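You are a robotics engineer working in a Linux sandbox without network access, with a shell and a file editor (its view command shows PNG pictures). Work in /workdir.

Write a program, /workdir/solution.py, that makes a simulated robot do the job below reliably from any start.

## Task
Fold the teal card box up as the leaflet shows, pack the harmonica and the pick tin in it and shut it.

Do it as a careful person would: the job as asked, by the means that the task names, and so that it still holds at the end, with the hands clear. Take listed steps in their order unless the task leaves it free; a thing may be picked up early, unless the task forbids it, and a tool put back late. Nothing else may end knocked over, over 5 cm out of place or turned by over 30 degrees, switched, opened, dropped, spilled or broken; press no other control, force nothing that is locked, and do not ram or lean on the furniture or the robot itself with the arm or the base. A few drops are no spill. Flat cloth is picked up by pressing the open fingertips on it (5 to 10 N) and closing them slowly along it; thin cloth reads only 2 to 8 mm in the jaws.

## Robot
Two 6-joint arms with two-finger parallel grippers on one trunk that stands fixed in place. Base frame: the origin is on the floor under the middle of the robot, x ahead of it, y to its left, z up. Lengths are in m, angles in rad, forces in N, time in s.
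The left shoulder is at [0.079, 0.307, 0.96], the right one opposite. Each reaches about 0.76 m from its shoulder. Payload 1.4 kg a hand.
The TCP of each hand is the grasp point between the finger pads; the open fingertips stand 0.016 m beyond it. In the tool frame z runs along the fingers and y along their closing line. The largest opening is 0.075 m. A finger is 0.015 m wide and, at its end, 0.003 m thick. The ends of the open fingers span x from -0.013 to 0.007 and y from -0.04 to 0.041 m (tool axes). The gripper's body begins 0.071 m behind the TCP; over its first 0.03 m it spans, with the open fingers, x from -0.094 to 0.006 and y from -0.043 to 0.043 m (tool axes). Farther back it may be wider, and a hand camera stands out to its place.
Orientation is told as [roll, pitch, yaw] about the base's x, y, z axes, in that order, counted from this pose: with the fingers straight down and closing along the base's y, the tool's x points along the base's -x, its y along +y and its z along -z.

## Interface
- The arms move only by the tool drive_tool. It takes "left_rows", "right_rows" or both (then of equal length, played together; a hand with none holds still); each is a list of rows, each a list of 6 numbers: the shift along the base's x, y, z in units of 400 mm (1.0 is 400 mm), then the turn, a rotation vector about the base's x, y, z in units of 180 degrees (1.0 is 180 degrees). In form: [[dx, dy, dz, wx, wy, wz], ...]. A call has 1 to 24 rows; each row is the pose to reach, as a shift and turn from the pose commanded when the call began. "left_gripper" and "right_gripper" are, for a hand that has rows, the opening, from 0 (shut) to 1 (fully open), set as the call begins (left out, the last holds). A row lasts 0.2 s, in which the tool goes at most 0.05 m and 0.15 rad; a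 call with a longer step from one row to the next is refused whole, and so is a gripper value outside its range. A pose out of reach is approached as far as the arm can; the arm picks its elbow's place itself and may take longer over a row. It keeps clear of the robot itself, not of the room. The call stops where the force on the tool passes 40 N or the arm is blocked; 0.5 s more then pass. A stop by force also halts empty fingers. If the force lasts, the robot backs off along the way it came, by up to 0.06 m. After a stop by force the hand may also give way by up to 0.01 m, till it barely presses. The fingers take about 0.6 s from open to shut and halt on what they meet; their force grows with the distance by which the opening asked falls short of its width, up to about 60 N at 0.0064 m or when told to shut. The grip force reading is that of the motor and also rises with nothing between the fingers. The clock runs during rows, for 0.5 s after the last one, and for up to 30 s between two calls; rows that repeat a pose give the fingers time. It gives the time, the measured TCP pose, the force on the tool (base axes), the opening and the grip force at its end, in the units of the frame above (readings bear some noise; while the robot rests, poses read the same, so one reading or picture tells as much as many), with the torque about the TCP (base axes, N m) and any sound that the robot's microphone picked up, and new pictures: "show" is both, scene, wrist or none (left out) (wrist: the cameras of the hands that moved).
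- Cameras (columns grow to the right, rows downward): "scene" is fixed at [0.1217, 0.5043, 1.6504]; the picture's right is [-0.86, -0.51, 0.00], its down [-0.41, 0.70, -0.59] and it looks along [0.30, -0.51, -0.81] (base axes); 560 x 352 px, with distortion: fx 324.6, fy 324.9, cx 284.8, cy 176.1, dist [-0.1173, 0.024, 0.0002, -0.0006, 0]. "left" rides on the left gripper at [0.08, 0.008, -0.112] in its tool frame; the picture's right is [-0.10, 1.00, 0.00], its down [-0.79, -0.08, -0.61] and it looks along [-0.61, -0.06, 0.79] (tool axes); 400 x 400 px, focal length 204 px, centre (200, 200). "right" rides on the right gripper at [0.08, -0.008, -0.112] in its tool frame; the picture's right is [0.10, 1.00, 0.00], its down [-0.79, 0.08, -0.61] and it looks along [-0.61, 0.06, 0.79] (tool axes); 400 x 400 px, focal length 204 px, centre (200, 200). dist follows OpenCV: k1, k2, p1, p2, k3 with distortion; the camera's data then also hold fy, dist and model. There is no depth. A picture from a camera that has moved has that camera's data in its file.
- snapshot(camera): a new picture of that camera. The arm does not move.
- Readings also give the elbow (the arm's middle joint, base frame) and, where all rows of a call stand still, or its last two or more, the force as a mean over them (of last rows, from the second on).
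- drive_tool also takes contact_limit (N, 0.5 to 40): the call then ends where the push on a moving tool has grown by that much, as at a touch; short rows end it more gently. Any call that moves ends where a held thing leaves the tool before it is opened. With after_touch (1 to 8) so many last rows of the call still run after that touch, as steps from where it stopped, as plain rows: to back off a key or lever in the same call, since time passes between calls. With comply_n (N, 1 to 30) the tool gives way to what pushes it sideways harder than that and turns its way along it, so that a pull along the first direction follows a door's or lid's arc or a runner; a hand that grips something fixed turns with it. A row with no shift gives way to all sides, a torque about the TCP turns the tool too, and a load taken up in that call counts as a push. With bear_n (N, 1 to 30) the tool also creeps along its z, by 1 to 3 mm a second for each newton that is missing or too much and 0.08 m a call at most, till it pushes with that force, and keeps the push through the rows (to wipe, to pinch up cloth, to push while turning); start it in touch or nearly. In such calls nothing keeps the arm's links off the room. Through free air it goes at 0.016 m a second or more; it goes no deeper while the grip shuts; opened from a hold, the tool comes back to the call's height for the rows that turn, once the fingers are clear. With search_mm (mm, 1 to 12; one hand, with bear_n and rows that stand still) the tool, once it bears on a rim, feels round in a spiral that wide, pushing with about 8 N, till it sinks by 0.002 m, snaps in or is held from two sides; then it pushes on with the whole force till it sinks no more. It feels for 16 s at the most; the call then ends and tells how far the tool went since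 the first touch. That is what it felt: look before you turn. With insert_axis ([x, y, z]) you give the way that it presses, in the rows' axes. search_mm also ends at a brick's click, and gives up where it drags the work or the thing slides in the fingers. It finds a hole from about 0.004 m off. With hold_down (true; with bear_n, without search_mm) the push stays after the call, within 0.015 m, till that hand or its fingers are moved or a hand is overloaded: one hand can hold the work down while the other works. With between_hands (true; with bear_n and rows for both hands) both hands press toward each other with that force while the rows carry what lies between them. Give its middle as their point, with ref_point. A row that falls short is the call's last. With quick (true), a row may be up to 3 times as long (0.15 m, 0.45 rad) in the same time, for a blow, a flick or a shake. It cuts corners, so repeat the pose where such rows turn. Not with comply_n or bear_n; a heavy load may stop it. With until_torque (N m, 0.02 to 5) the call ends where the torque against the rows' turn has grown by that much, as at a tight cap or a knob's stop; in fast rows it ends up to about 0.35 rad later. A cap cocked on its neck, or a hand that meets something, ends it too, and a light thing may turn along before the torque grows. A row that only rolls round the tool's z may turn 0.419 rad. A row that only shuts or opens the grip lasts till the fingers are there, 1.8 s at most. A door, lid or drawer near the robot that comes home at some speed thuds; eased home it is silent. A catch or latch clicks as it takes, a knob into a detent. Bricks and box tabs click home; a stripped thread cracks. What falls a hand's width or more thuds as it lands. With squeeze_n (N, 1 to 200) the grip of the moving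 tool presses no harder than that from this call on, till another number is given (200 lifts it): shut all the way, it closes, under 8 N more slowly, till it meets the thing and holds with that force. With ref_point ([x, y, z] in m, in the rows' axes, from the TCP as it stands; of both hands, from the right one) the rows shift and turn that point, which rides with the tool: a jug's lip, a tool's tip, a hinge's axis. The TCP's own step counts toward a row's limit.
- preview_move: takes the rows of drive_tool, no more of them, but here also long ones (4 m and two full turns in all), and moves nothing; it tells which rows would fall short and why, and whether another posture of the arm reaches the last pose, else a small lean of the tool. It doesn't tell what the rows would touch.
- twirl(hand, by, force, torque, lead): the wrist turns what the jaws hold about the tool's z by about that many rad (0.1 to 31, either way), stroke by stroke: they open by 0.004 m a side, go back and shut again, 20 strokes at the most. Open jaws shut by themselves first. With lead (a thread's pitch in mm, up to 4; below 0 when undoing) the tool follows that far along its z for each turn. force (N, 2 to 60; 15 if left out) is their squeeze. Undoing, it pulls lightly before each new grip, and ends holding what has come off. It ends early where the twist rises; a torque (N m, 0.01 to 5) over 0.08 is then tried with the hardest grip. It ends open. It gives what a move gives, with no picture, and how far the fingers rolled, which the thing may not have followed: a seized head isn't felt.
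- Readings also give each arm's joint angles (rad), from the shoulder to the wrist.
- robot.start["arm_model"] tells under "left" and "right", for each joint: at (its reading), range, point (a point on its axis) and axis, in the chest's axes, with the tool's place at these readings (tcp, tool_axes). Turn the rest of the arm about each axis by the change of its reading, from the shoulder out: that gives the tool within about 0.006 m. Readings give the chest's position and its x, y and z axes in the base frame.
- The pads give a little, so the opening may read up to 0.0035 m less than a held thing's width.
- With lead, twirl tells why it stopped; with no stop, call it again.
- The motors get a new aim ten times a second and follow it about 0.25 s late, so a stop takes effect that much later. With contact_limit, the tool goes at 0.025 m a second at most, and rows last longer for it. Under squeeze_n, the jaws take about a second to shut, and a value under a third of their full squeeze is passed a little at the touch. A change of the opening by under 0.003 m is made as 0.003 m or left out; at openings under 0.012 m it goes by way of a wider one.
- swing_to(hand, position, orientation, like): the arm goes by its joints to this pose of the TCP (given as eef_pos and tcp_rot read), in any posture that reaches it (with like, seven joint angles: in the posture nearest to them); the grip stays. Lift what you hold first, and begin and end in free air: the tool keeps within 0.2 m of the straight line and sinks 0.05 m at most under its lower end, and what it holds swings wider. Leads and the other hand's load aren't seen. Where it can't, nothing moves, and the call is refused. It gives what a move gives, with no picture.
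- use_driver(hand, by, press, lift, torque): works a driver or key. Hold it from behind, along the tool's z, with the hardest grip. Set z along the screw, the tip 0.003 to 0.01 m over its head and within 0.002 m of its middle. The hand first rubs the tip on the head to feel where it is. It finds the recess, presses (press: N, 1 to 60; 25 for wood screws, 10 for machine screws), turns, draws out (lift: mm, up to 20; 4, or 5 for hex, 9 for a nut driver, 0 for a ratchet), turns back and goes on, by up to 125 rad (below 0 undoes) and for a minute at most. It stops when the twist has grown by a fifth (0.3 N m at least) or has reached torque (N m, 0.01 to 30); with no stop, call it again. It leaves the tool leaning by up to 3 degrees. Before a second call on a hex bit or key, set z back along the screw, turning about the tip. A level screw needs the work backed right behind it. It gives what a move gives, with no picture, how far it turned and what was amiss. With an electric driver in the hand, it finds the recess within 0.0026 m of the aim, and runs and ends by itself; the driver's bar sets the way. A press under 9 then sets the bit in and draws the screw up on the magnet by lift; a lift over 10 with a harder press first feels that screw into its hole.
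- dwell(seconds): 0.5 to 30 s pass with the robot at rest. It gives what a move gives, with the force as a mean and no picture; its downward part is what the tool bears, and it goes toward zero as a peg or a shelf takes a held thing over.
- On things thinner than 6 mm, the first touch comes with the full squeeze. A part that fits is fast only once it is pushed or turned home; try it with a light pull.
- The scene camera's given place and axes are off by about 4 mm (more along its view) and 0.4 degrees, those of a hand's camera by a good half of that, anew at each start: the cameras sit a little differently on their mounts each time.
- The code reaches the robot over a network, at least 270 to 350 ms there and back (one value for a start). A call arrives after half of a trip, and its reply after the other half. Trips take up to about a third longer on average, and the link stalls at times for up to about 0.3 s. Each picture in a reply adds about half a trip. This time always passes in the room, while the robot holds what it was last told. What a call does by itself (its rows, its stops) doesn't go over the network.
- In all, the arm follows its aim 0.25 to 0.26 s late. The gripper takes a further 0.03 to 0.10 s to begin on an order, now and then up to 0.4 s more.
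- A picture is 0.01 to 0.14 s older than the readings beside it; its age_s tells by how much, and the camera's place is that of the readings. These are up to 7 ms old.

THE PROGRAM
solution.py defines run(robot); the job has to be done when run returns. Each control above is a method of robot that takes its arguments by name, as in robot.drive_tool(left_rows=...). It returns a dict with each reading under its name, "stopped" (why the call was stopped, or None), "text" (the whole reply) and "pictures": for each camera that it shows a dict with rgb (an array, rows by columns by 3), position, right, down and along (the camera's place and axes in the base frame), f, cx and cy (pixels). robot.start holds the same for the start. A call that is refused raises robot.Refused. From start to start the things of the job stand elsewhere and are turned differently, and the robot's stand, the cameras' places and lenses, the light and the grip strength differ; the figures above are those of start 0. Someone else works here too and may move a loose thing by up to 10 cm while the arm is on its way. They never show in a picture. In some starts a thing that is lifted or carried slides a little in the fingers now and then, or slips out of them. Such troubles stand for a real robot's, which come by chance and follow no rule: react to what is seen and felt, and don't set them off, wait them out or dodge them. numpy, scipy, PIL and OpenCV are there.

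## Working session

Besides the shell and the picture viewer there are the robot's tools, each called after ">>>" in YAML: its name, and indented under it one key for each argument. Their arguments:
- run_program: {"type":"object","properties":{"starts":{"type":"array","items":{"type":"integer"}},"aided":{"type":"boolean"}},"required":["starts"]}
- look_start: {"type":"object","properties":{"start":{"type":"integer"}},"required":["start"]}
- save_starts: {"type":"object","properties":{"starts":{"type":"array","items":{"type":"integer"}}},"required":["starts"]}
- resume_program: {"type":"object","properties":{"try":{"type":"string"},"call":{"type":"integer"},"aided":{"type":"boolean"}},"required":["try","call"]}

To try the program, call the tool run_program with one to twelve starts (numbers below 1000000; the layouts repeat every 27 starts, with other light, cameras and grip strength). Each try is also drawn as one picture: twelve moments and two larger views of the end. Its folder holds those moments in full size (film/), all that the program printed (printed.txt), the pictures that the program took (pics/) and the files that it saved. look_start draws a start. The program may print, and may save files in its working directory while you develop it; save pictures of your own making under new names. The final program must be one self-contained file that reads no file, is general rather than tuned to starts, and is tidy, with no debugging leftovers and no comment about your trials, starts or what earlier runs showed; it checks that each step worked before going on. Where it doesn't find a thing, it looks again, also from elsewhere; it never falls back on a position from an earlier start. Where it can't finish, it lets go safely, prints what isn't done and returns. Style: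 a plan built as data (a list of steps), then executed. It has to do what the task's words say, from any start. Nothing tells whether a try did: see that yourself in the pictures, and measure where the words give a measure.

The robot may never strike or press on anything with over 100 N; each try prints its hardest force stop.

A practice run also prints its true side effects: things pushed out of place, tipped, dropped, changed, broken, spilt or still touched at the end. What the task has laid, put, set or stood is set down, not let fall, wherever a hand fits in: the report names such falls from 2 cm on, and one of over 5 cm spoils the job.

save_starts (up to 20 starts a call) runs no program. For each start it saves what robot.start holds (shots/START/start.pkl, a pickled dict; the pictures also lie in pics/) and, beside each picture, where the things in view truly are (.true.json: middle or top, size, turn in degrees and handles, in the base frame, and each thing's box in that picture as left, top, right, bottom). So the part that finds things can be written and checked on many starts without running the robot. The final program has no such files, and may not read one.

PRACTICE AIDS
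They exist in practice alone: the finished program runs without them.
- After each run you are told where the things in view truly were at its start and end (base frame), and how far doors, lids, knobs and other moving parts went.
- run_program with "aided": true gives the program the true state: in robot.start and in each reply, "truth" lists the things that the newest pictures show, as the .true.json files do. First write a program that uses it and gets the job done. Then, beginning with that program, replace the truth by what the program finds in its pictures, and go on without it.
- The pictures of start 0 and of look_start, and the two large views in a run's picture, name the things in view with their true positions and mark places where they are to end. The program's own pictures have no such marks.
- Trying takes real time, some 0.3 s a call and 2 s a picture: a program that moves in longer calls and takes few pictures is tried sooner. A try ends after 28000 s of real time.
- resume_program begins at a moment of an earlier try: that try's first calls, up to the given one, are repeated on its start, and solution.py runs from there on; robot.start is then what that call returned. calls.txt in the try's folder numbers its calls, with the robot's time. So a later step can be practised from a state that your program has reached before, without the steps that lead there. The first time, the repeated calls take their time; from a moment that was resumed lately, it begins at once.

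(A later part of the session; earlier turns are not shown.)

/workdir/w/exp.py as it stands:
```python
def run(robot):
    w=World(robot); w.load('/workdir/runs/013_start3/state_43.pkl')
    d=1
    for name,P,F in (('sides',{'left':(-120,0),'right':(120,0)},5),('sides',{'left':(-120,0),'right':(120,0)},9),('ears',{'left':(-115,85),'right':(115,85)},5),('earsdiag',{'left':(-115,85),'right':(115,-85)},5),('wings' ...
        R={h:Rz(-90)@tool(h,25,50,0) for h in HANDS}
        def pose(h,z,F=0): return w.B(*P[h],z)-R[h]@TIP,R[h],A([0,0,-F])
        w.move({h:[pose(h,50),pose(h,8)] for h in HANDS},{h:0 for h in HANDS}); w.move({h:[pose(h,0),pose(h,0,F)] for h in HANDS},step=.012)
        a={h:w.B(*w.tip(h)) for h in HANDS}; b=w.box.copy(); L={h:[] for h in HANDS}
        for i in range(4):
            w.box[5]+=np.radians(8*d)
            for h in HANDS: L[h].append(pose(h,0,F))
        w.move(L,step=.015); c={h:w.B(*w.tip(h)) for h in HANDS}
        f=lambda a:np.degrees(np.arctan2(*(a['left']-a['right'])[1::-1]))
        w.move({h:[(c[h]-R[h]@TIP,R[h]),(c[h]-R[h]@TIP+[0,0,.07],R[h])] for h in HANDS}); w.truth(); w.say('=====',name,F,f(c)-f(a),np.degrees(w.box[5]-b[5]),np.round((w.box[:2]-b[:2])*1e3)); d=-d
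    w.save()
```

```bash
cd /workdir; cat v/p1_arms.py; cat v/dev.py; ls v/exp.py
```

```text
"""Folds the teal card box as its leaflet shows, packs the harmonica and the pick tin, and shuts it.

The box frame has its origin on the table under the middle of the box's base, X toward its right
side and Y toward its lid. The steps give their ways in that frame, in mm, degrees and N. All else
is in the robot's base frame, in m and rad.
"""
import re
from collections import namedtuple
from contextlib import suppress
from functools import partial

import cv2
import numpy as np
from scipy.ndimage import map_coordinates
from scipy.optimize import least_squares
from scipy.spatial.transform import Rotation

TABLE = 0.75
HANDS = ('left', 'right')
SIDE = {'left': -1, 'right': 1}
OTHER = {'left': 'right', 'right': 'left'}


class Hitch(Exception):
    """A step could not be carried through."""


# ---------------------------------------------------------------- geometry

def vec(values):
    return np.array(values, float)


def norm(v):
    return np.linalg.norm(v, axis=-1)


def unit(v):
    v = vec(v)
    return v / (norm(v)[..., None] + 1e-12)


def cos_sin(degrees):
    return np.cos(np.radians(degrees)), np.sin(np.radians(degrees))


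def wrap(angle, period=360):
    return (angle + period / 2) % period - period / 2


def turn(rotation_vector):
    return cv2.Rodrigues(vec(rotation_vector))[0]


def turn_of(rot):
    return Rotation.from_matrix(rot).as_rotvec()


def rot_x(degrees):
    return turn([np.radians(degrees), 0, 0])


def rot_y(degrees):
    return turn([0, np.radians(degrees), 0])


def rot_z(degrees):
    return turn([0, 0, np.radians(degrees)])


def leaning(toward, degrees):
    """The turn that tips the vertical toward a level direction."""
    return turn(unit([-toward[1], toward[0], 0]) * np.radians(degrees))


# ---------------------------------------------------------------- arms

JOINTS = [0, 1, 3, 4, 5, 6]
STIFFNESS = vec([80, 75, 75, 10.5, 10.3, 10.3])  # N m per rad
EASY_POSTURE = vec([0, 0.3, 1.6, 1.2, 1.57, 0])
LEAST_ELBOW_BEND = 0.72
MAX_OPENING = 0.075
DOWN = np.diag([-1.0, 1, -1])
TIP = vec([-0.002, 0, 0.016])
NO_FORCE = np.zeros(3)

# `spot`, a point in the tool's axes, is to be at `point` and to push with `force`.
Pose = namedtuple('Pose', 'point rot force spot', defaults=(NO_FORCE, TIP))


def fingertip(opening):
    """The tip of one finger at an opening from 0 to 1, whose sign picks the finger."""
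    return TIP + [0, opening * MAX_OPENING / 2, 0]


def about(pose, spot):
    """The same pose, told by another spot of the tool."""
    return pose._replace(point=pose.point + pose.rot @ (spot - pose.spot), spot=spot)


def between(a, b, share):
    a = about(a, b.spot)
    rot = turn(turn_of(b.rot @ a.rot.T) * share) @ a.rot
    return Pose(a.point + (b.point - a.point) * share, rot, a.force + (b.force - a.force) * share, b.spot)


def rows_needed(a, b, step, turn_step):
    push = norm(b.force - a.force)
    shift = max(norm(about(a, spot).point - about(b, spot).point) for spot in (b.spot, np.zeros(3)))
    angle = norm(turn_of(b.rot @ a.rot.T))
    return max(1, int(np.ceil(max((shift + push * 0.004) / step, (angle + push * 0.02) / turn_step))))


def read_pose(reading, hand):
    rot = Rotation.from_euler('xyz', reading[hand + '_tcp_rot']).as_matrix() @ DOWN
    return Pose(vec(reading[hand + '_eef_pos']), rot, spot=np.zeros(3))


def read_joints(reading, hand):
    return vec(reading[hand + '_joint angles'])[JOINTS]


class Arm:
    """One arm's kinematics, and what calibration has found out about it."""

    def __init__(self, model, chest):
        self.at = vec(model['at'])[JOINTS]
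        self.low, self.high = (vec(model['range'])[JOINTS] + [0.03, -0.03]).T
        self.low[2] = LEAST_ELBOW_BEND
        self.pivots = vec(model['point'])[JOINTS] + chest
        self.axes = unit(model['axis'])[JOINTS]
        self.tcp = vec(model['tcp']) + chest
        self.tool = Rotation.from_matrix(vec(model['tool_axes']).T).as_matrix()
        self.offset = np.zeros(6)  # true joint angles less their readings
        self.mount = np.zeros(3)  # the hand camera's true place less the given one

    def forward(self, joints, spot=np.zeros(3)):
        """The place of a spot of the tool, the tool's axes, and their Jacobian."""
        rot, shift, axes, pivots = np.eye(3), np.zeros(3), [], []
        for axis, pivot, angle in zip(self.axes, self.pivots, joints - self.at):
            axes.append(rot @ axis)
            pivots.append(rot @ pivot + shift)
            local = turn(axis * angle)
            rot, shift = rot @ local, shift + rot @ (pivot - local @ pivot)
        point = rot @ (self.tcp + self.tool @ spot) + shift
        return point, rot @ self.tool, np.r_[np.cross(axes, point - vec(pivots)).T, vec(axes).T]

    def solve(self, pose, joints=EASY_POSTURE):
        """Joint readings for a true pose, and by how much they miss it. The turn gives way first."""
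        weight = vec([1, 1, 1, 0.04, 0.04, 0.04])
        for _ in range(80):
            point, rot, jacobian = self.forward(joints + self.offset, pose.spot)
            error = np.r_[pose.point - point, turn_of(pose.rot @ rot.T)] * weight
            jacobian *= weight[:, None]
            for _ in range(3):
                step = np.linalg.solve(jacobian.T @ jacobian + 1e-5 * np.eye(6), jacobian.T @ error)
                blocked = ((joints <= self.low) & (step < 0)) | ((joints >= self.high) & (step > 0))
                if not blocked.any():
                    break
                jacobian[:, blocked] = 0
            if abs(step).max() < 2e-4:
                break
            joints = np.clip(joints + step * min(1, 0.25 / abs(step).max()), self.low, self.high)
        return joints, norm(error)

    def commands(self, poses, joints):
        """The TCP poses to command for true poses: they lead the soft joints by the force wanted."""
        result = []
        for pose in poses:
            joints, _ = self.solve(pose, np.clip(joints, self.low, self.high))
            lead = self.forward(joints, pose.spot)[2][:3].T @ pose.force / STIFFNESS
            point, rot, _ = self.forward(np.clip(joints + lead, self.low, self.high))
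            result.append(Pose(point, rot, spot=np.zeros(3)))
        return result

    def correction(self, joints, offset):
        """The turn and shift from where the hand is read to where it is."""
        (point, rot, _), (true_point, true_rot, _) = self.forward(joints), self.forward(joints + offset)
        change = true_rot @ rot.T
        return change, true_point - change @ point


class Hands:
    """Moves both hands along ways given by true poses."""

    def __init__(self, robot):
        self.robot, self.reading = robot, robot.start
        chest = vec(robot.start['chest position'])
        self.arm = {hand: Arm(robot.start['arm_model'][hand], chest) for hand in HANDS}
        self.command = {hand: read_pose(self.reading, hand) for hand in HANDS}
        self.aim = dict(self.command)
        self.adrift = set(HANDS)  # hands whose commanded pose is not known exactly
        self.clicks = 0

    def call(self, control, **arguments):
        self.reading = {**self.reading, **getattr(self.robot, control)(**arguments)}
        self.clicks += sum(line.count('click') for line in self.reading['text'].split('\n') if 'heard' in line)
        return self.reading

    def width(self, hand):
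        return self.reading[hand + '_width']

    def true_pose(self, hand, spot=TIP, reading=None):
        reading = reading or self.reading
        arm, pose = self.arm[hand], read_pose(reading, hand)
        change, shift = arm.correction(read_joints(reading, hand), arm.offset)
        return about(pose._replace(point=change @ pose.point + shift, rot=change @ pose.rot), spot)

    def swing(self, hand, pose):
        """Goes to a pose through free air; tells whether the robot would."""
        command, = self.arm[hand].commands([pose], EASY_POSTURE)
        angles = Rotation.from_matrix(command.rot @ DOWN).as_euler('xyz')
        try:
            self.call('swing_to', hand=hand, position=command.point.tolist(), orientation=angles.tolist())
        except self.robot.Refused:
            return False
        self.command[hand], self.aim[hand] = command, pose
        self.adrift.discard(hand)
        if self.reading['stopped']:
            self.lose_track()
        return not self.reading['stopped']

    def lose_track(self, hands=HANDS):
        """After a stop the pose commanded is only near the one read, until the hand next swings."""
        self.command.update({hand: read_pose(self.reading, hand) for hand in hands})
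        self.adrift.update(hands)

    def move(self, ways, grips=None, step=0.03, hold=0, carrying=False):
        """Takes each hand straight from pose to pose of its way, the hands keeping pace."""
        rows = {hand: [] for hand in ways}
        for index in range(max(map(len, ways.values()))):
            goals = {hand: way[min(index, len(way) - 1)] for hand, way in ways.items()}
            count = max(rows_needed(self.aim[hand], goal, step, 0.135) for hand, goal in goals.items())
            for hand, goal in goals.items():
                rows[hand] += [between(self.aim[hand], goal, (k + 1) / count) for k in range(count)]
            self.aim.update(goals)
        rows = {hand: poses + poses[-1:] * hold for hand, poses in rows.items()}
        options = {hand + '_gripper': float(opening) for hand, opening in (grips or {}).items()}
        rest = self.drive(rows, options)
        for again in range(0 if carrying else 4):
            # Card that gives way between the fingers reads as a thing lost; any other stop gets one more try.
            if rest and (not again or 'left the tool' in str(self.reading['stopped'])):
                rest = self.drive({hand: rows.get(hand, [self.aim[hand]] * rest)[-rest:] for hand in HANDS}, options)
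        if rest:
            self.aim = {hand: self.true_pose(hand) for hand in HANDS}
            raise Hitch(self.reading['stopped'] or 'a hand could not get there')

    def drive(self, rows, options):
        """Sends rows of true poses; returns how many of them a stop has left undone."""
        commands = {hand: self.arm[hand].commands(poses, read_joints(self.reading, hand))
                    for hand, poses in rows.items()}
        total = len(next(iter(rows.values())))
        queue, last = [], dict(self.command)
        for index in range(total):
            count = max(rows_needed(last[hand], commands[hand][index], 0.049, 0.148) for hand in rows)
            for k in range(count):
                queue.append((index, {hand: between(last[hand], commands[hand][index], (k + 1) / count)
                                      for hand in rows}))
            last = queue[-1][1]
        for first in range(0, len(queue), 23):
            batch = queue[first:first + 23]
            arguments = dict(options)
            for hand in rows:
                start = self.command[hand]
                arguments[hand + '_rows'] = [
                    np.r_[(row[hand].point - start.point) / 0.4, turn_of(row[hand].rot @ start.rot.T) / np.pi].tolist()
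                    for _, row in batch]
            reply = self.call('drive_tool', **arguments)
            self.command.update(batch[-1][1])
            if reply['stopped'] or 'hand out of reach' in reply['text']:
                self.lose_track(HANDS if reply['stopped'] else rows)
                row = re.search(r'(?:stopped in|the arm can:) row (\d+)', reply['text'])
                return total - batch[min(int(row[1]), len(batch)) - 1 if row else 0][0]
        return 0

    def grip(self, grips, hold=3):
        self.move({hand: [self.aim[hand]] for hand in grips}, grips, hold=hold)

    def steer(self, directions, most=10, beyond=np.inf):
        """Pushes harder or softer along directions until the hands are level with their aims."""
        for _ in range(4):
            ways = {}
            for hand, direction in directions.items():
                aim = self.aim[hand]
                short = (aim.point - self.true_pose(hand, aim.spot).point) @ direction
                if not -beyond < short < 0.0012:
                    along = direction @ self.arm[hand].forward(read_joints(self.reading, hand), aim.spot)[2][:3]
                    force = aim.force + direction * 0.9 * short / (along @ (along / STIFFNESS))
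                    ways[hand] = [aim._replace(force=force * min(1, most / norm(force)))]
            if not ways:
                break
            self.move(ways, hold=1)

    def settle(self, *hands):
        """Lets the next move start from where the fingertips have got to."""
        for hand in hands:
            self.aim[hand] = about(self.aim[hand], TIP)._replace(point=self.true_pose(hand).point)

    def risen(self, hand, height=0.08):
        """The way that eases a hand's push and takes it straight up."""
        pose = about(self.aim[hand], TIP)._replace(force=NO_FORCE)
        return [pose, pose._replace(point=np.r_[pose.point[:2], max(pose.point[2], TABLE + height)])]


# ================================================================ development only
import pickle, time, os, traceback
from scipy.spatial import ConvexHull
np.set_printoptions(precision=3,suppress=True,linewidth=200)
CFG=dict(resume=None,stop=None,use_truth=False,item_truth=False,check=True,only=None,spy=False)
_log=open('log.txt','w'); REC=[]; N=[0]; STEP=['']
import builtins
def say(*a): builtins.print(*a,file=_log,flush=True)
def short(n): return ''.join(w[0] for w in n.split())
def fmt(v): return ','.join(f'{a:.0f}' for a in v)
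_call=Hands.call
def call(self,control,**k):
    try: o=_call(self,control,**k)
    except self.robot.Refused as e: say('  REFUSED',control,str(e)[:300]); raise
    N[0]+=1
    if control=='snapshot': return o
    extra=[l for l in o['text'].split('\n') if not l.startswith(('left','right','chest','time:','stops so far')) or 'out of reach' in l]
    m=f"#{N[0]} {o['time']:.0f}s "
    for h in HANDS:
        if h+'_rows' in k or k.get('hand')==h:
            if self.box is None or control!='drive_tool': m+=f"{control[:5]} {h[0]} {fmt(self.true_pose(h).point*1e3)} "
            else: a=self.aim[h]; m+=f"{h[0]} {fmt(self.tip(h,a.spot))} aim {fmt(self.in_box(a.point))} f {fmt(a.force@self.axes())} w{o[h+'_width']*1e3:.1f} | "
    say(m,*extra); return o
Hands.call=call
_view=Job.view
def view(self,c):
    V=_view(self,c); V.truth={t['name']:t for t in self.reading.get('truth',[])}; V.n=N[0]
    REC.append(dict(kind='view',n=N[0],step=STEP[0],name=c,picture=V.picture,reading={k:v for k,v in V.reading.items() if k not in('pictures','truth','text','arm_model')},camera=tuple(V.camera),truth=V.truth,box=None if self.box is None else self.box.copy()))
    return V
Job.view=view
def true_state(self,views):
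    T={}; s=self.box.copy()
    for V in views: T.update(V.truth)
    b=T.get('teal card box')
    if b: s[:2]=b['centre'][:2]; s[2]+=np.radians(wrap(b['yaw']-np.degrees(s[2])))
    known=[]
    for n in SLOT:
        if 'teal card box '+n in T: s[SLOT[n]]=np.radians(T['teal card box '+n]['now']); known.append(n)
    return s,known,b
def show_state(s,known=SLOT): return f'({s[0]*1e3:.0f},{s[1]*1e3:.0f},{np.degrees(s[2]):.1f}) '+' '.join(f'{short(n)}={np.degrees(s[SLOT[n]]):.0f}' for n in known if abs(s[SLOT[n]])>.03)
_track=Job.track
def track(self,views,loose,*a,**k):
    prior=self.box.copy(); t=time.time(); r=_track(self,views,loose,*a,**k); t=time.time()-t
    REC.append(dict(kind='track',ns=[V.n for V in views],prior=prior,loose=list(loose),step=STEP[0],args=(a,k),result=self.box.copy()))
    if any(V.truth for V in views):
        s,known,b=true_state(self,views); d=self.box-s
        say('   TRUE',show_state(s,known),'' if b is None else f"tilt {b['tilt']}" if b['tilt'] else '','' if b else 'NOBOX')
        say(f'   err ({d[0]*1e3:.1f},{d[1]*1e3:.1f},{np.degrees(d[2]):.1f})',*[f'{short(n)}{np.degrees(d[SLOT[n]]):+.0f}' for n in known if abs(d[SLOT[n]])>.05],f'[{t:.1f}s]',f'share {r:.2f}')
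        if CFG['use_truth']: self.box=s
    else: say('   SEEN',show_state(self.box),f'[{t:.1f}s]',f'share {r:.2f}')
    return r
Job.track=track
_se=Job.sight_error
def sight_errors(self,a):
    r=_se(self,a); say('   SIGHT',fmt(r)); return r
Job.sight_error=sight_errors
_cal=Job.calibrate
def calibrate(self,views):
    t=time.time(); r=_cal(self,views); say('calibrated',len(r),'of',len(views),show_state(self.box),f'[{time.time()-t:.1f}s]')
    for h in HANDS: say('  ',h,np.round(np.degrees(self.arm[h].offset),1),np.round(self.arm[h].mount*1e3,1))
    if views[0].truth: s=true_state(self,views[-4:])[0]; say('   err',np.round((self.box-s)[:3]*[1e3,1e3,57.3],1))
    return r
Job.calibrate=calibrate
_adj=Job.adjust
def adjust(self):
    b=self.box.copy(); t=time.time(); _adj(self)
    if self.touches:
        say('adjusted',show_state(self.box),'touch z',[round((self.true_pose(h,reading=r).point[2]-TABLE)*1e3,1) for h,r in self.touches.items()],'errs',np.round([norm(self.sighting_error(s)) for s in self.sightings],1),f'[{time.time()-t:.1f}s]')
        for h in HANDS: say('  ',h,np.round(np.degrees(self.arm[h].offset),1),np.round(self.arm[h].mount*1e3,1))
        REC.append(dict(kind='touch',touches={h:{k:v for k,v in r.items() if k not in('pictures','truth','text','arm_model')} for h,r in self.touches.items()}))
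Job.adjust=adjust
def find_truth(self,name,near=None):
    for c in (KINDS[name].hand,'scene',OTHER[KINDS[name].hand]):
        t=self.view(c).truth.get(name)
        if t: self.things[name]=Thing(vec(t['centre'][:2]),t['yaw']); say('   ITEM',name,t['centre'],t['yaw'],t['tilt'],'in box',fmt(self.in_box(vec(t['centre'])))); return
    say('   ITEM unseen',name)
    if near is None: raise Hitch('unseen')
_spot=spot_thing
def spot_thing(view,kind,centre,span):
    sc,th=_spot(view,kind,centre,span); name=[n for n in KINDS if kind in KINDS[n].looks][0]; t=view.truth.get(name)
    say(f'   SPOT #{view.n} {name}{"/edge"*(kind.rim>.02)} {sc:.2f} at {fmt(th.xy*1e3)} {th.heading}',f"true {fmt(vec(t['centre'])*1e3)} {t['yaw']} tilt {t['tilt']}" if t else ''); return sc,th
_HC={}
def hand_geo(w):
    k=round(w*1e3)
    if k not in _HC:
        P=[]; E=[]
        for h in hand_hulls(k*1e-3)+CAMERA_HULLS:
            c=ConvexHull(h); E.append(c.equations)
            for tri in c.simplices:
                for a,b in ((0,1),(1,2),(0,2)): P.append(np.linspace(h[tri[a]],h[tri[b]],5))
        _HC[k]=(np.unique(np.round(np.concatenate(P),4),axis=0),E)
    return _HC[k]
def hull_dist(P,pose,w):
    L=(P-pose.point)@pose.rot; return min((L@e[:,:3].T+e[:,3]).max(1).min() for e in hand_geo(w)[1])
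_drive=Hands.drive
def drive(self,rows,grips):
    if CFG['check'] and self.box is not None:
        W={h:grips[h+'_gripper']*.075 if h+'_gripper' in grips else self.width(h) for h in HANDS}; n=len(next(iter(rows.values()))); idx=sorted(set(list(range(0,n,3))+[n-1])); worst=(1,0); msg={}
        C={h:self.arm[h].commands([rows[h][i] for i in idx],read_joints(self.reading,h)) if h in rows else [self.command[h]]*len(idx) for h in HANDS}
        for j,i in enumerate(idx):
            a,b=C['left'][j],C['right'][j]
            if norm(a.point-b.point)<.25: worst=min(worst,(min(hull_dist(hand_geo(W['left'])[0]@a.rot.T+a.point,b,W['right']),hull_dist(hand_geo(W['right'])[0]@b.rot.T+b.point,a,W['left'])),i))
            for h in rows:
                p=about(rows[h][i],np.zeros(3)); G=hand_geo(W[h])[0]; low=(G[G[:,2]<0]@p.rot.T+p.point)[:,2].min()-TABLE
                if low<.002: msg[h+' table']=f'{low*1e3:.0f}@{i}'
                c,wr=p.point+p.rot@[.08,0,-.112],p.point+p.rot@[-.044,0,-.24]
                if c[0]<.19 or wr[0]<.19: msg[h+' body']=f'{c[0]:.2f},{wr[0]:.2f}@{i}'
                q,e=self.arm[h].solve(rows[h][i],np.clip(read_joints(self.reading,h),self.arm[h].low,self.arm[h].high))
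                if e>.002: msg[h+' reach']=f'{e*1e3:.0f}@{i}/{n} {np.round(q,2)}'
        if worst[0]<.022: msg['hands']=f'{worst[0]*1e3:.0f}@{worst[1]}/{n}'
        if msg: say('  !!',msg)
    r=_drive(self,rows,grips)
    if CFG['spy'] and any(k in STEP[0] for k in CFG['spy']):
        V=[self.view(h) for h in CFG.get('cams',rows)]; s,known,b=true_state(self,V); say('      spy',show_state(s,[n for n in known if abs(s[SLOT[n]]-self.box[SLOT[n]])>.04]),b and b['tilt'] or '')
    return r
Hands.drive=drive
def dump(job,index):
    d={k:v for k,v in job.__dict__.items() if k not in('robot','reading','arm','aim','command','things','sightings')}
    d['arm']={h:a.__dict__ for h,a in job.arm.items()}
    for k in('aim','command','things'): d[k]={h:tuple(p) for h,p in getattr(job,k).items()}
    pickle.dump((index,N[0],d),open(f'state_{N[0]}.pkl','wb'))
def load(robot,f):
    index,N[0],d=pickle.load(open(f,'rb')); job=Job.__new__(Job); job.__dict__.update(d); job.robot=robot; job.reading=robot.start; job.__dict__.setdefault('handled',set(KINDS))
    job.arm={h:Arm.__new__(Arm) for h in HANDS}
    for h in HANDS: job.arm[h].__dict__.update(d['arm'][h])
    for k,c in(('aim',Pose),('command',Pose),('things',Thing)): setattr(job,k,{h:c(*p) for h,p in d[k].items()})
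    return index,job
def find_state(robot):
    import glob
    if robot.start['time']==0: return None
    out=[]
    for f in glob.glob('/workdir/runs/*/calls.txt'):
        d=os.path.dirname(f)
        if int(os.path.basename(d)[:3])<68: continue
        for l in open(f):
            w=l.split()
            if len(w)>1 and w[0].isdigit() and abs(float(w[1])-robot.start['time'])<.26 and os.path.exists(f'{d}/state_{w[0]}.pkl'):
                c=pickle.load(open(f'{d}/state_{w[0]}.pkl','rb'))[2]['command']
                out.append((abs(float(w[1])-robot.start['time'])+5*sum(norm(c[h][0]-vec(robot.start[h+'_eef_pos'])) for h in HANDS),f'{d}/state_{w[0]}.pkl'))
    return min(out)[1]
def run(robot):
    if CFG['item_truth']: Job.find=find_truth
    t0=time.time()
    if CFG['resume']=='auto': CFG['resume']=find_state(robot); say('resume',CFG['resume'])
    first,job=load(robot,CFG['resume']) if CFG['resume'] else (0,Job(robot))
    try:
        if CFG['only']: return CFG['only'](job)
        if CFG.get('first'): first=[CFG['first'] in p.name for p in PLAN].index(True)
        for index,step in list(enumerate(PLAN))[first:]:
            if CFG['stop'] and CFG['stop'] in step.name: break
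            STEP[0]=step.name; act=step.act
            def act(job,act=act): dump(job,index); say(f'== [{N[0]}] {step.name} (real {time.time()-t0:.0f}s)'); return act(job)
            if not carry_out(job,step._replace(act=act,tries=min(step.tries,CFG.get('tries',99)) if step.tries<9 else step.tries)): say('FAILED',step.name); print('FAILED',step.name); job.let_go(); break
        else: say('ALL DONE'); print('ALL DONE')
        dump(job,index)
    except Exception as e: say(traceback.format_exc()[-900:]); builtins.print("CRASH",repr(e))
    finally: pickle.dump(REC,open('rec.pkl','wb')); say(f'real {time.time()-t0:.0f}s')
import builtins
def print(*a): say('PRINT',*a); builtins.print(*a)ls: cannot access 'v/exp.py': No such file or directory
```

```bash
cd /workdir; cat v/p2_card.py; cat v/p3_sight.py
```

```text
# ---------------------------------------------------------------- the card box

THICKNESS = 0.0016
Panel = namedtuple('Panel', 'parent crease axis outline')


def mirrored(outline):
    return [(-x, y) for x, y in outline[::-1]]


def across(half):
    return half + mirrored(half)


SIDE_WALL = [(86.5, -53.3), (134, -53.3), (134, 53.3), (86.5, 53.3)]
FRONT_EAR = [(89, -53.3), (89, -111.6), (122.3, -111.6), (132.2, -92), (132.2, -53.3)]
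BACK_EAR = [(89, 53.3), (131.8, 53.3), (131.8, 87.4), (122.1, 106.5), (89, 106.5)]
WING = [(82, 108), (90, 110), (99.5, 117.9), (109.4, 130.7), (120.8, 151.8), (120.8, 184.2), (82, 200.2)]
PANELS = {
    'base': Panel(None, (0, 0), (1, 0), across([(86.5, -56.5), (86.5, 56.7)])),
    'right side': Panel('base', (86.5, 0), (0, -1), SIDE_WALL),
    'left side': Panel('base', (-86.5, 0), (0, 1), mirrored(SIDE_WALL)),
    'right front ear': Panel('right side', (110, -53.3), (-1, 0), FRONT_EAR),
    'left front ear': Panel('left side', (-110, -53.3), (-1, 0), mirrored(FRONT_EAR)),
    'right back ear': Panel('right side', (110, 53.3), (1, 0), BACK_EAR),
    'left back ear': Panel('left side', (-110, 53.3), (1, 0), mirrored(BACK_EAR)),
    'front wall': Panel('base', (0, -56.5), (-1, 0), across([(87, -103.8), (87, -56.5)])),
    'wall top': Panel('front wall', (0, -103.8), (-1, 0), across([(84.5, -110.5), (84.5, -103.8)])),
    'inner wall': Panel('wall top', (0, -110.5), (-1, 0), across([(81.5, -155.5), (84.4, -110.5)])),
    'back wall': Panel('base', (0, 56.7), (1, 0), across([(87, 56.7), (87, 103.6)])),
    'lid': Panel('back wall', (0, 103.6), (1, 0), across([(83, 103.6), (83, 206.8)])),
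    'lid flap': Panel('lid', (0, 206.8), (1, 0), across([(77.3, 206.8), (65.6, 245.2)])),
    'right lid wing': Panel('lid', (82, 155), (0, -1), WING),
    'left lid wing': Panel('lid', (-82, 155), (0, 1), mirrored(WING)),
}
NAMES = list(PANELS)
BLANK_MIDDLE = vec([0, 0.044, 0])

# The box's state is a vector: x, y, yaw, and then the angle of each panel's crease.
SLOT = {name: 2 + index for index, name in enumerate(NAMES) if index}
LOCKED = {'left side': 89, 'right side': 89, 'left front ear': 90, 'right front ear': 90,
          'front wall': 89.5, 'wall top': 87, 'inner wall': 92}


def flat_blank(x, y, yaw):
    return np.r_[x, y, yaw, np.zeros(len(SLOT))]


def refolded(state, angles):
    state = state.copy()
    for panel, angle in angles.items():
        state[SLOT[panel]] = np.radians(angle)
    return state


def is_standing(state):
    """Whether the front wall stands upright, which it only does with the inner wall locked."""
    return state[SLOT['front wall']] > np.radians(80)


def panel_frames(state):
    """The turn and shift of each panel from its place in the flat blank."""
    rots, shifts = [turn([0, 0, state[2]])], [vec([state[0], state[1], TABLE + THICKNESS / 2])]
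    for name in NAMES[1:]:
        panel = PANELS[name]
        parent, crease = NAMES.index(panel.parent), vec([*panel.crease, 0]) / 1000
        local = turn(vec([*panel.axis, 0]) * state[SLOT[name]])
        rots.append(rots[parent] @ local)
        shifts.append(shifts[parent] + rots[parent] @ (crease - local @ crease))
    return vec(rots), vec(shifts)


def placed(frames, points, owners):
    return np.einsum('nij,nj->ni', frames[0][owners], points) + frames[1][owners]


def sample_edges():
    """Points along all panels' outlines, their outward normals, their panels, and the panels' bounds."""
    points, normals, owners, bounds = [], [], [], []
    for index, name in enumerate(NAMES):
        outline, lines = vec(PANELS[name].outline) / 1000, []
        for a, b in zip(outline, np.roll(outline, -1, 0)):
            normal = unit([b[1] - a[1], a[0] - b[0]])
            lines.append([*normal, normal @ a])
            for x, y in np.linspace(a, b, max(1, int(norm(b - a) / 0.004)) + 2)[1:-1]:
                if name == 'inner wall' and normal[1] < -0.99:
                    y = -0.1574 if 0.032 < abs(x) < 0.064 else -0.1544  # the two tabs
                points.append([x, y, 0])
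                normals.append([*normal, 0])
                owners.append(index)
        bounds.append(vec(lines))
    return vec(points), vec(normals), np.array(owners), bounds


EDGE, EDGE_NORMAL, EDGE_OWNER, BOUNDS = sample_edges()


def cast(frames, origin, rays):
    """The distance along each ray to each panel, infinite where it misses."""
    distances = np.full((len(rays), len(NAMES)), np.inf)
    for index, (rot, shift, bounds) in enumerate(zip(*frames, BOUNDS)):
        start, local = (origin - shift) @ rot, rays @ rot
        length = -start[2] / np.where(abs(local[:, 2]) < 1e-9, 1e-9, local[:, 2])
        inside = ((start[:2] + local[:, :2] * length[:, None]) @ bounds[:, :2].T < bounds[:, 2] + 3e-4).all(1)
        distances[inside & (length > 0), index] = length[inside & (length > 0)]
    return distances


# ---------------------------------------------------------------- pictures

def cuboid(xs, ys, zs):
    return vec([(x, y, z) for x in xs for y in ys for z in zs]) / 1000


def hand_hulls(width):
    """Convex pieces that cover a gripper, in its tool axes."""
    half = width * 500
    hulls = [cuboid((-90, 6), (-41, 41), (-71, -100)), cuboid((-75, -12), (-31, 31), (-105, -250))]
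    for sign in (1, -1):
        cuts = [cuboid((back, 6), (sign * half, sign * (half + thick)), (z,))
                for back, thick, z in ((-10, 3, 16), (-24, 9, -15), (-45, 21, -48), (-85, 23, -71))]
        hulls += [np.r_[a, b] for a, b in zip(cuts, cuts[1:])]
        hulls.append(cuboid((-85, 6), (0, sign * (half + 23)), (-71, -80)))
    return hulls


CAMERA_HULLS = [cuboid((68, 92), (-20, 20), (-124, -100)),
                np.r_[cuboid((70, 78), (-12, 12), (-118, -110)), cuboid((-14, -12), (-5, 5), (-140, -130))]]
Camera = namedtuple('Camera', 'place axes')


def sample(image, pixels):
    return map_coordinates(image, [pixels[..., 1] - 0.5, pixels[..., 0] - 0.5], order=1, cval=np.nan)


class View:
    """A picture, where it was taken from, and which of its pixels the robot hides."""

    def __init__(self, name, picture, reading):
        self.name, self.picture, self.reading = name, picture, reading
        axes = np.c_[picture['right'], picture['down'], picture['along']]
        self.given = self.camera = Camera(vec(picture['position']), Rotation.from_matrix(axes).as_matrix())
        self.rgb = rgb = picture['rgb'].astype('f4')
        teal = (rgb[..., 1:].mean(-1) - rgb[..., 0]) / (rgb.mean(-1) + 20)
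        self.teal = cv2.GaussianBlur(teal, (0, 0), 0.6)
        self.light = cv2.GaussianBlur(np.log(rgb[..., 1:].mean(-1) + 8), (0, 0), 0.6)
        self.hidden = np.maximum(*[self.arm_mask(hand) for hand in HANDS]).astype('f4')

    def arm_mask(self, hand):
        pose, own = read_pose(self.reading, hand), hand == self.name
        hulls = hand_hulls(self.reading[hand + '_width']) + ([] if own else CAMERA_HULLS)
        hulls = [hull @ pose.rot.T + pose.point for hull in hulls]
        if not own:
            joints = [pose.point + pose.rot @ [-0.044, 0, -0.24], vec(self.reading[hand + '_elbow']),
                      vec([0.07, -0.3 * SIDE[hand], 0.93])]
            link = cuboid(*[(-45, 45)] * 3)
            hulls += [np.r_[a + link, b + link] for a, b in zip(joints, joints[1:])]
        mask = np.zeros(self.teal.shape, 'u1')
        for hull in hulls:
            depth = (hull - self.given.place) @ self.given.axes[:, 2] - 0.01
            front, behind = hull[depth >= 0], hull[depth < 0]
            share = depth[depth >= 0, None] / (depth[depth >= 0, None] - depth[depth < 0])
            cut = front[:, None] + (behind - front[:, None]) * share[..., None]
            if len(front):
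                pixels = np.clip(self.project(np.r_[front, cut.reshape(-1, 3)], self.given), -8000, 8000)
                cv2.fillConvexPoly(mask, cv2.convexHull(np.round(pixels).astype(np.int32)), 1)
        margin = 9 if own else 5 if self.name == 'scene' else 19
        return cv2.dilate(mask, np.ones((margin, margin), 'u1'))

    def project(self, points, camera=None):
        camera, picture = camera or self.camera, self.picture
        local = (points - camera.place) @ camera.axes
        plane = local[..., :2] / np.maximum(local[..., 2:], 1e-3)
        if 'dist' in picture:
            k1, k2, _, _, k3 = picture['dist']
            square = np.minimum((plane ** 2).sum(-1, keepdims=True), 2)
            plane = plane * (1 + k1 * square + k2 * square ** 2 + k3 * square ** 3)
        return plane * [picture['f'], picture.get('fy', picture['f'])] + [picture['cx'], picture['cy']]

    def at(self, image, pixels):
        """An image's values at pixels; NaN outside it and where the robot is in the way."""
        return np.where(sample(self.hidden, pixels) == 0, sample(image, pixels), np.nan)

    def nudged(self, change):
        """The camera shifted by change[:3] and turned by change[3:], a hand's about its fingertips."""
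        place, axes = self.camera
        centre, rot = place + axes[:, 2] * self.lever(), turn(change[3:])
        return Camera(centre + rot @ (place - centre) + change[:3], rot @ axes)

    def lever(self):
        return 0 if self.name == 'scene' else 0.14


# ---------------------------------------------------------------- finding the box

TEAL = 0.2  # a pixel that is more teal than this shows card
FAINT = 0.4  # what an edge of card against card counts for, beside one against the table
Edges = namedtuple('Edges', 'points owners pixels normals against_card')


def search(views, state, span, turns):
    """The state with the box shifted and turned to where the views show the most of it as teal."""
    grid, rim = 0.005, 56
    inner = (EDGE - 0.004 * EDGE_NORMAL)[::3]
    points = placed(panel_frames(np.r_[0, 0, 0, state[3:]]), inner, EDGE_OWNER[::3])
    levels = np.round((points[:, 2] - TABLE) / 0.008).astype(int)
    reach = int(span / grid)
    cells = np.mgrid[-reach - rim:reach + rim + 1, -reach - rim:reach + rim + 1].transpose(1, 2, 0)
    maps = {}
    for level in set(levels):
        plane = np.dstack([state[:2] + cells * grid, np.full(cells.shape[:2], TABLE + level * 0.008)])
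        maps[level] = sum(np.nan_to_num(np.clip((view.at(view.teal, view.project(plane)) - TEAL) * 12, -1.5, 1))
                          for view in views).astype('f4')
    best, size = (-np.inf, state), 2 * reach + 1
    for yaw in state[2] + np.radians(turns):
        corners = np.round(points @ turn([0, 0, yaw])[:2].T / grid).astype(int) + rim
        score = sum(maps[level][i:i + size, j:j + size] for level, (i, j) in zip(levels, corners))
        if score.max() > best[0]:
            shift = (vec(np.unravel_index(score.argmax(), score.shape)) - reach) * grid
            best = score.max(), np.r_[state[:2] + shift, yaw, state[3:]]
    return best[1]


def visible_edges(state, view, camera):
    """The edge samples that should show in a view."""
    frames = rots, _ = panel_frames(state)
    outward, face = np.einsum('nij,nj->ni', rots[EDGE_OWNER], EDGE_NORMAL), rots[EDGE_OWNER, :, 2]
    sight = placed(frames, EDGE, EDGE_OWNER) - camera.place
    distance, rays = norm(sight), unit(sight)
    facing = (rays * face).sum(1)
    local = EDGE - np.outer(np.sign(facing), [0, 0, THICKNESS / 2])
    points, tangent = placed(frames, local, EDGE_OWNER), np.cross(face, outward)
    pixels = view.project(points, camera)
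    normals = unit((view.project(points + tangent / 1000, camera) - pixels)[:, ::-1] * [1, -1])
    normals *= np.sign(((view.project(points + outward / 1000, camera) - pixels) * normals).sum(1))[:, None]
    inside = (pixels > 3).all(1) & (pixels < vec(view.teal.shape[::-1]) - 3).all(1)
    k = np.flatnonzero(inside & (sample(view.hidden, pixels) == 0) & (abs(facing) > 0.12))
    aside = unit(np.cross(tangent[k], rays[k]))
    aside *= np.sign((aside * outward[k]).sum(1))[:, None] / view.picture['f']
    within, near, far = [cast(frames, camera.place, rays[k] + aside * pixel) for pixel in (-1, 1.5, 3)]
    beyond = np.minimum(near, far)
    within[np.arange(len(k)), EDGE_OWNER[k]] = beyond[np.arange(len(k)), EDGE_OWNER[k]] = np.inf
    gap = beyond.min(1) - distance[k]
    flush = (abs((rots[beyond.argmin(1), :, 2] * face[k]).sum(1)) > 0.93) & (gap < 0.012)
    keep = (within.min(1) > distance[k] - 0.0015) & ~flush & (gap > -0.012)
    k = k[keep]
    return Edges(local[k], EDGE_OWNER[k], pixels[k], normals[k], np.isfinite(gap[keep]))


def match(view, edges, reach):
    """How far along its normal each edge sample finds an edge in the picture, and how clearly."""
    steps = np.arange(-reach - 1, reach + 1.01, 0.25)
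    pixels = edges.pixels[:, None] + edges.normals[:, None] * steps[:, None]
    teal, light = view.at(view.teal, pixels), sample(view.light, pixels)
    border = (teal[:, :-8] - teal[:, 8:]) / 0.3 * (teal[:, :-8] > 0.15)
    shade = abs(light[:, :-8] - light[:, 8:]) / 0.25 * (np.minimum(teal[:, :-8], teal[:, 8:]) > TEAL)
    strength = np.nan_to_num(np.where(edges.against_card[:, None], np.fmax(border, shade), border))
    steps = steps[4:-4]
    best = (strength * np.exp(-0.5 * (steps / (1.2 * reach)) ** 2)).argmax(1)
    weight = np.clip((strength[np.arange(len(best)), best] - 0.3) / 0.4, 0, 1) * (best > 0) * (best < len(steps) - 1)
    return steps[best], weight


Fit = namedtuple('Fit', 'state cameras information merit share doubtful')


def fit(views, state, spread, camera_spread, reaches):
    """Fits the box's state and the views' cameras to the edges in the pictures.

    The spreads tell how far each may be off. The result weighs the edge samples found against those
    missed, gives the share of the outline that was found, and names the panels that fit badly.
    """
    size = len(state)
    prior = np.r_[state, np.zeros(6 * len(views))]
    stiffness = np.r_[spread, np.tile(np.repeat(camera_spread, 3), len(views))] ** -2.0
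    guess = prior.copy()
    for reach in reaches:
        parts = []
        nearby = [panel_frames(guess[:size] + change) for change in np.r_[np.zeros((1, size)), np.eye(size) * 1e-5]]
        for index, view in enumerate(views):
            first = size + 6 * index
            change = guess[first:first + 6]
            camera = view.nudged(change)
            edges = visible_edges(guess[:size], view, camera)
            offsets, weights = match(view, edges, reach)
            points = [placed(frames, edges.points, edges.owners) for frames in nearby]
            moved = ([view.project(p, camera) for p in points[1:]]
                     + [view.project(points[0], view.nudged(change + e)) for e in np.eye(6) * 1e-5])
            jacobian = np.zeros((len(offsets), len(guess)))
            jacobian[:, np.r_[:size, first:first + 6]] = ((vec(moved) - edges.pixels) * edges.normals).sum(2).T / 1e-5
            parts.append((offsets, weights, jacobian, edges.owners, edges.against_card))
        offsets, weights, jacobian, owners, faint = [np.concatenate(part) for part in zip(*parts)]
        weights = weights * np.where(faint, 0.5, 1)
        step = np.zeros(len(guess))
        for scale in np.geomspace(reach, max(0.6, reach / 5), 7):
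            robust = weights / (1 + ((offsets - jacobian @ step) / scale) ** 2) / max(1.5, scale) ** 2
            information = jacobian.T @ (jacobian * robust[:, None]) + np.diag(stiffness)
            step = np.linalg.solve(information, jacobian.T @ (robust * offsets) - (guess - prior) * stiffness)
        guess = guess + step
    in_place = (weights > 0) & (abs(offsets - jacobian @ step) < 1.5)
    cameras = [view.nudged(change) for view, change in zip(views, guess[size:].reshape(-1, 6))]
    seen, found = [np.bincount(chosen, minlength=len(NAMES)) for chosen in (owners, owners[in_place])]
    doubtful = [name for index, name in enumerate(NAMES) if index and 3 * found[index] < 2 * seen[index] - 10]
    merit = np.where(in_place, np.where(faint, FAINT, 1), np.where(faint, -0.25, -2)).sum()
    return Fit(guess[:size], cameras, information, merit, in_place[~faint].sum() / max((~faint).sum(), 80), doubtful)


def fit_camera(view, state, rough):
    """Fits one view's camera to the flat blank; if that is only roughly known, finds it in the view first."""
    if rough:
        state = search([view], state, 0.04, range(-9, 10, 3))
    return fit([view], state, np.full(len(state), 1e-6), (0.012, 0.06), (12, 8, 5, 3, 2)[not rough:])


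def misplaced_pixels(view, camera, state):
    """The number of pixels that are teal outside the box's silhouette, or not teal inside it."""
    silhouette = np.zeros(view.teal.shape, 'u1')
    for rot, shift, panel in zip(*panel_frames(state), PANELS.values()):
        corners = view.project(vec(panel.outline) / 1000 @ rot[:, :2].T + shift, camera)
        cv2.fillConvexPoly(silhouette, np.clip(corners, -8000, 8000).astype(np.int32), 1)
    differs = (silhouette != (view.teal > TEAL)) & (view.hidden == 0)
    return cv2.erode(differs.astype('u1'), np.ones((3, 3), 'u1')).sum()


def recognise(views, before, outcomes, span, turns):
    """The best fit of the box after a step, whose outcomes are sets of angles, the likeliest first."""
    def judged(state, loose):
        fixed = LOCKED if is_standing(state) else {}
        spread = np.r_[0.01, 0.01, 0.05, [1e-4 if name in fixed else 0.1 if name in loose else 0.04 for name in SLOT]]
        result = fit(views, refolded(state, fixed), spread, (0.0016, 0.006), (10, 7, 5, 3, 2))
        wrong = sum(misplaced_pixels(view, camera, result.state) for view, camera in zip(views, result.cameras))
        return result._replace(merit=result.merit - wrong / 20,
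                               doubtful=[name for name in result.doubtful if name not in fixed])

    def outcome(angles):
        state = refolded(before, angles)
        starts = state, search(views, state, span, turns)
        return max((judged(start, angles) for start in starts), key=lambda result: result.merit)

    tried = [outcome(angles) for angles in [*outcomes, {}]]
    best = max(tried, key=lambda result: result.merit + 20 * (result is tried[0]))
    for _ in range(4):
        best = judged(best.state, best.doubtful)
        suspects = sorted(best.doubtful, key=lambda name: not any(name in angles for angles in outcomes))
        rivals = [judged(refolded(best.state, {panel: angle}), [panel])
                  for panel in suspects[:2] if best.share > 0.5 for angle in range(-45, 100, 20)]
        rivals = [rival for rival in rivals if rival.merit > best.merit + 20]
        if not rivals:
            break
        best = max(rivals, key=lambda rival: rival.merit)
    return best


# ---------------------------------------------------------------- finding the harmonica and the pick tin

def metal(rgb):
    """Brass, or the glare of polished plate."""
    r, g, b = np.moveaxis(rgb, -1, 0)
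    brass = np.minimum(g, 1.2 * r) - b - np.maximum(0, r - 1.5 * g)
    return np.maximum(brass, 1.5 * (rgb.mean(-1) - 200))


def red(rgb):
    return rgb[..., 0] - rgb[..., 1:].max(-1)


# rim: the height of the outline, within which the tint shows
Look = namedtuple('Look', 'length width rim tint least_score')
# in_box: X and Y of its place, and the heading of the hand that lays it there; looks: lying flat, then on edge
Kind = namedtuple('Kind', 'hand length width least_width in_box looks')
KINDS = {'harmonica': Kind('left', 0.1, 0.027, 0.016, (-23, 13, -155),
                           [Look(0.1, 0.027, 0.014, metal, 0.35), Look(0.1, 0.009, 0.027, red, 0.68)]),
         'pick tin': Kind('right', 0.05, 0.05, 0.044, (45, -6, -40), [Look(0.05, 0.05, 0.017, red, 0.55)])}
Thing = namedtuple('Thing', 'xy heading')


def half_outline(look):
    """Points halfway around a thing that lies along x, and their outward normals, in stretches."""
    if look.length == look.width:
        normals = vec(cos_sin(np.arange(0, 180, 12))).T
        return [(part * look.width / 2, part) for part in (normals[:8], normals[8:])]
    return [(vec([(x * look.length, look.width / 2) for x in np.linspace(-0.45, 0.45, 10)]), vec([(0, 1)] * 10)),
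            (vec([(look.length / 2, y * look.width) for y in np.linspace(-0.35, 0.35, 6)]), vec([(1, 0)] * 6))]


def scan_for(view, look, centre, span, grid, headings):
    """How well, and where near a centre, an outline shows best: alike on opposite sides, with no card within."""
    reach, rim = int(span / grid), int(0.065 / grid)
    cells = np.mgrid[-reach - rim:reach + rim + 1, -reach - rim:reach + rim + 1].transpose(1, 2, 0)
    pixels = view.project(np.dstack([centre + cells * grid, np.full(cells.shape[:2], TABLE + look.rim)]))
    rgb = np.dstack([view.at(channel, pixels) for channel in view.rgb.transpose(2, 0, 1)]).astype('f4')
    rgb = cv2.GaussianBlur(rgb, (0, 0), 0.001 / grid)
    light = rgb.mean(-1) + 20
    card = np.clip(((rgb[..., 1:].mean(-1) - rgb[..., 0]) / light - TEAL) / 0.15, 0, 1)
    maps = np.stack([np.log(light) / 0.3, np.clip(look.tint(rgb) / light / 0.35, 0, 2), card])
    best, size, stretches = (-np.inf, None), 2 * reach + 1, half_outline(look)
    middle_line = np.outer(np.linspace(-0.4, 0.4, 5), (look.length, 0))

    def probed(points, heading):
        """The maps at points of the thing, for all its places."""
        corners = np.round(points @ rot_z(heading)[:2, :2].T / grid).astype(int) + rim
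        return [maps[:, i:i + size, j:j + size] for i, j in corners]

    def shown(points, normals, heading):
        total = 0
        for point, normal in zip(points, normals):
            inner, outer, beyond = probed(point + normal * vec([[-0.002], [0.003], [0.008]]), heading)
            edge = 0.4 * np.minimum(abs(inner[0] - outer[0]), 1) + np.clip(inner[1] - outer[1], -1, 1)
            total += np.nan_to_num(edge - 0.3 * np.minimum(abs(outer - beyond)[:2].sum(0), 1))
        return total / sum(2 * len(points) for points, _ in stretches)

    for heading in headings:
        pairs = [(shown(*stretch, heading), shown(*stretch, heading + 180)) for stretch in stretches]
        on_card = np.mean([np.nan_to_num(inside[2]) for inside in probed(middle_line, heading)], 0)
        score = sum(one + other - 0.4 * abs(one - other) for one, other in pairs) - 0.8 * on_card
        if score.max() > best[0]:
            shift = (vec(np.unravel_index(score.argmax(), score.shape)) - reach) * grid
            best = score.max(), Thing(centre + shift, heading)
    return best


def spot_thing(view, look, centre, span):
    is_long = look.length > look.width
    _, rough = scan_for(view, look, centre, span, 0.002, range(0, 180, 5) if is_long else [0])
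    return scan_for(view, look, rough.xy, 0.005, 0.0005, rough.heading + np.arange(-4, 5) if is_long else [0])
```

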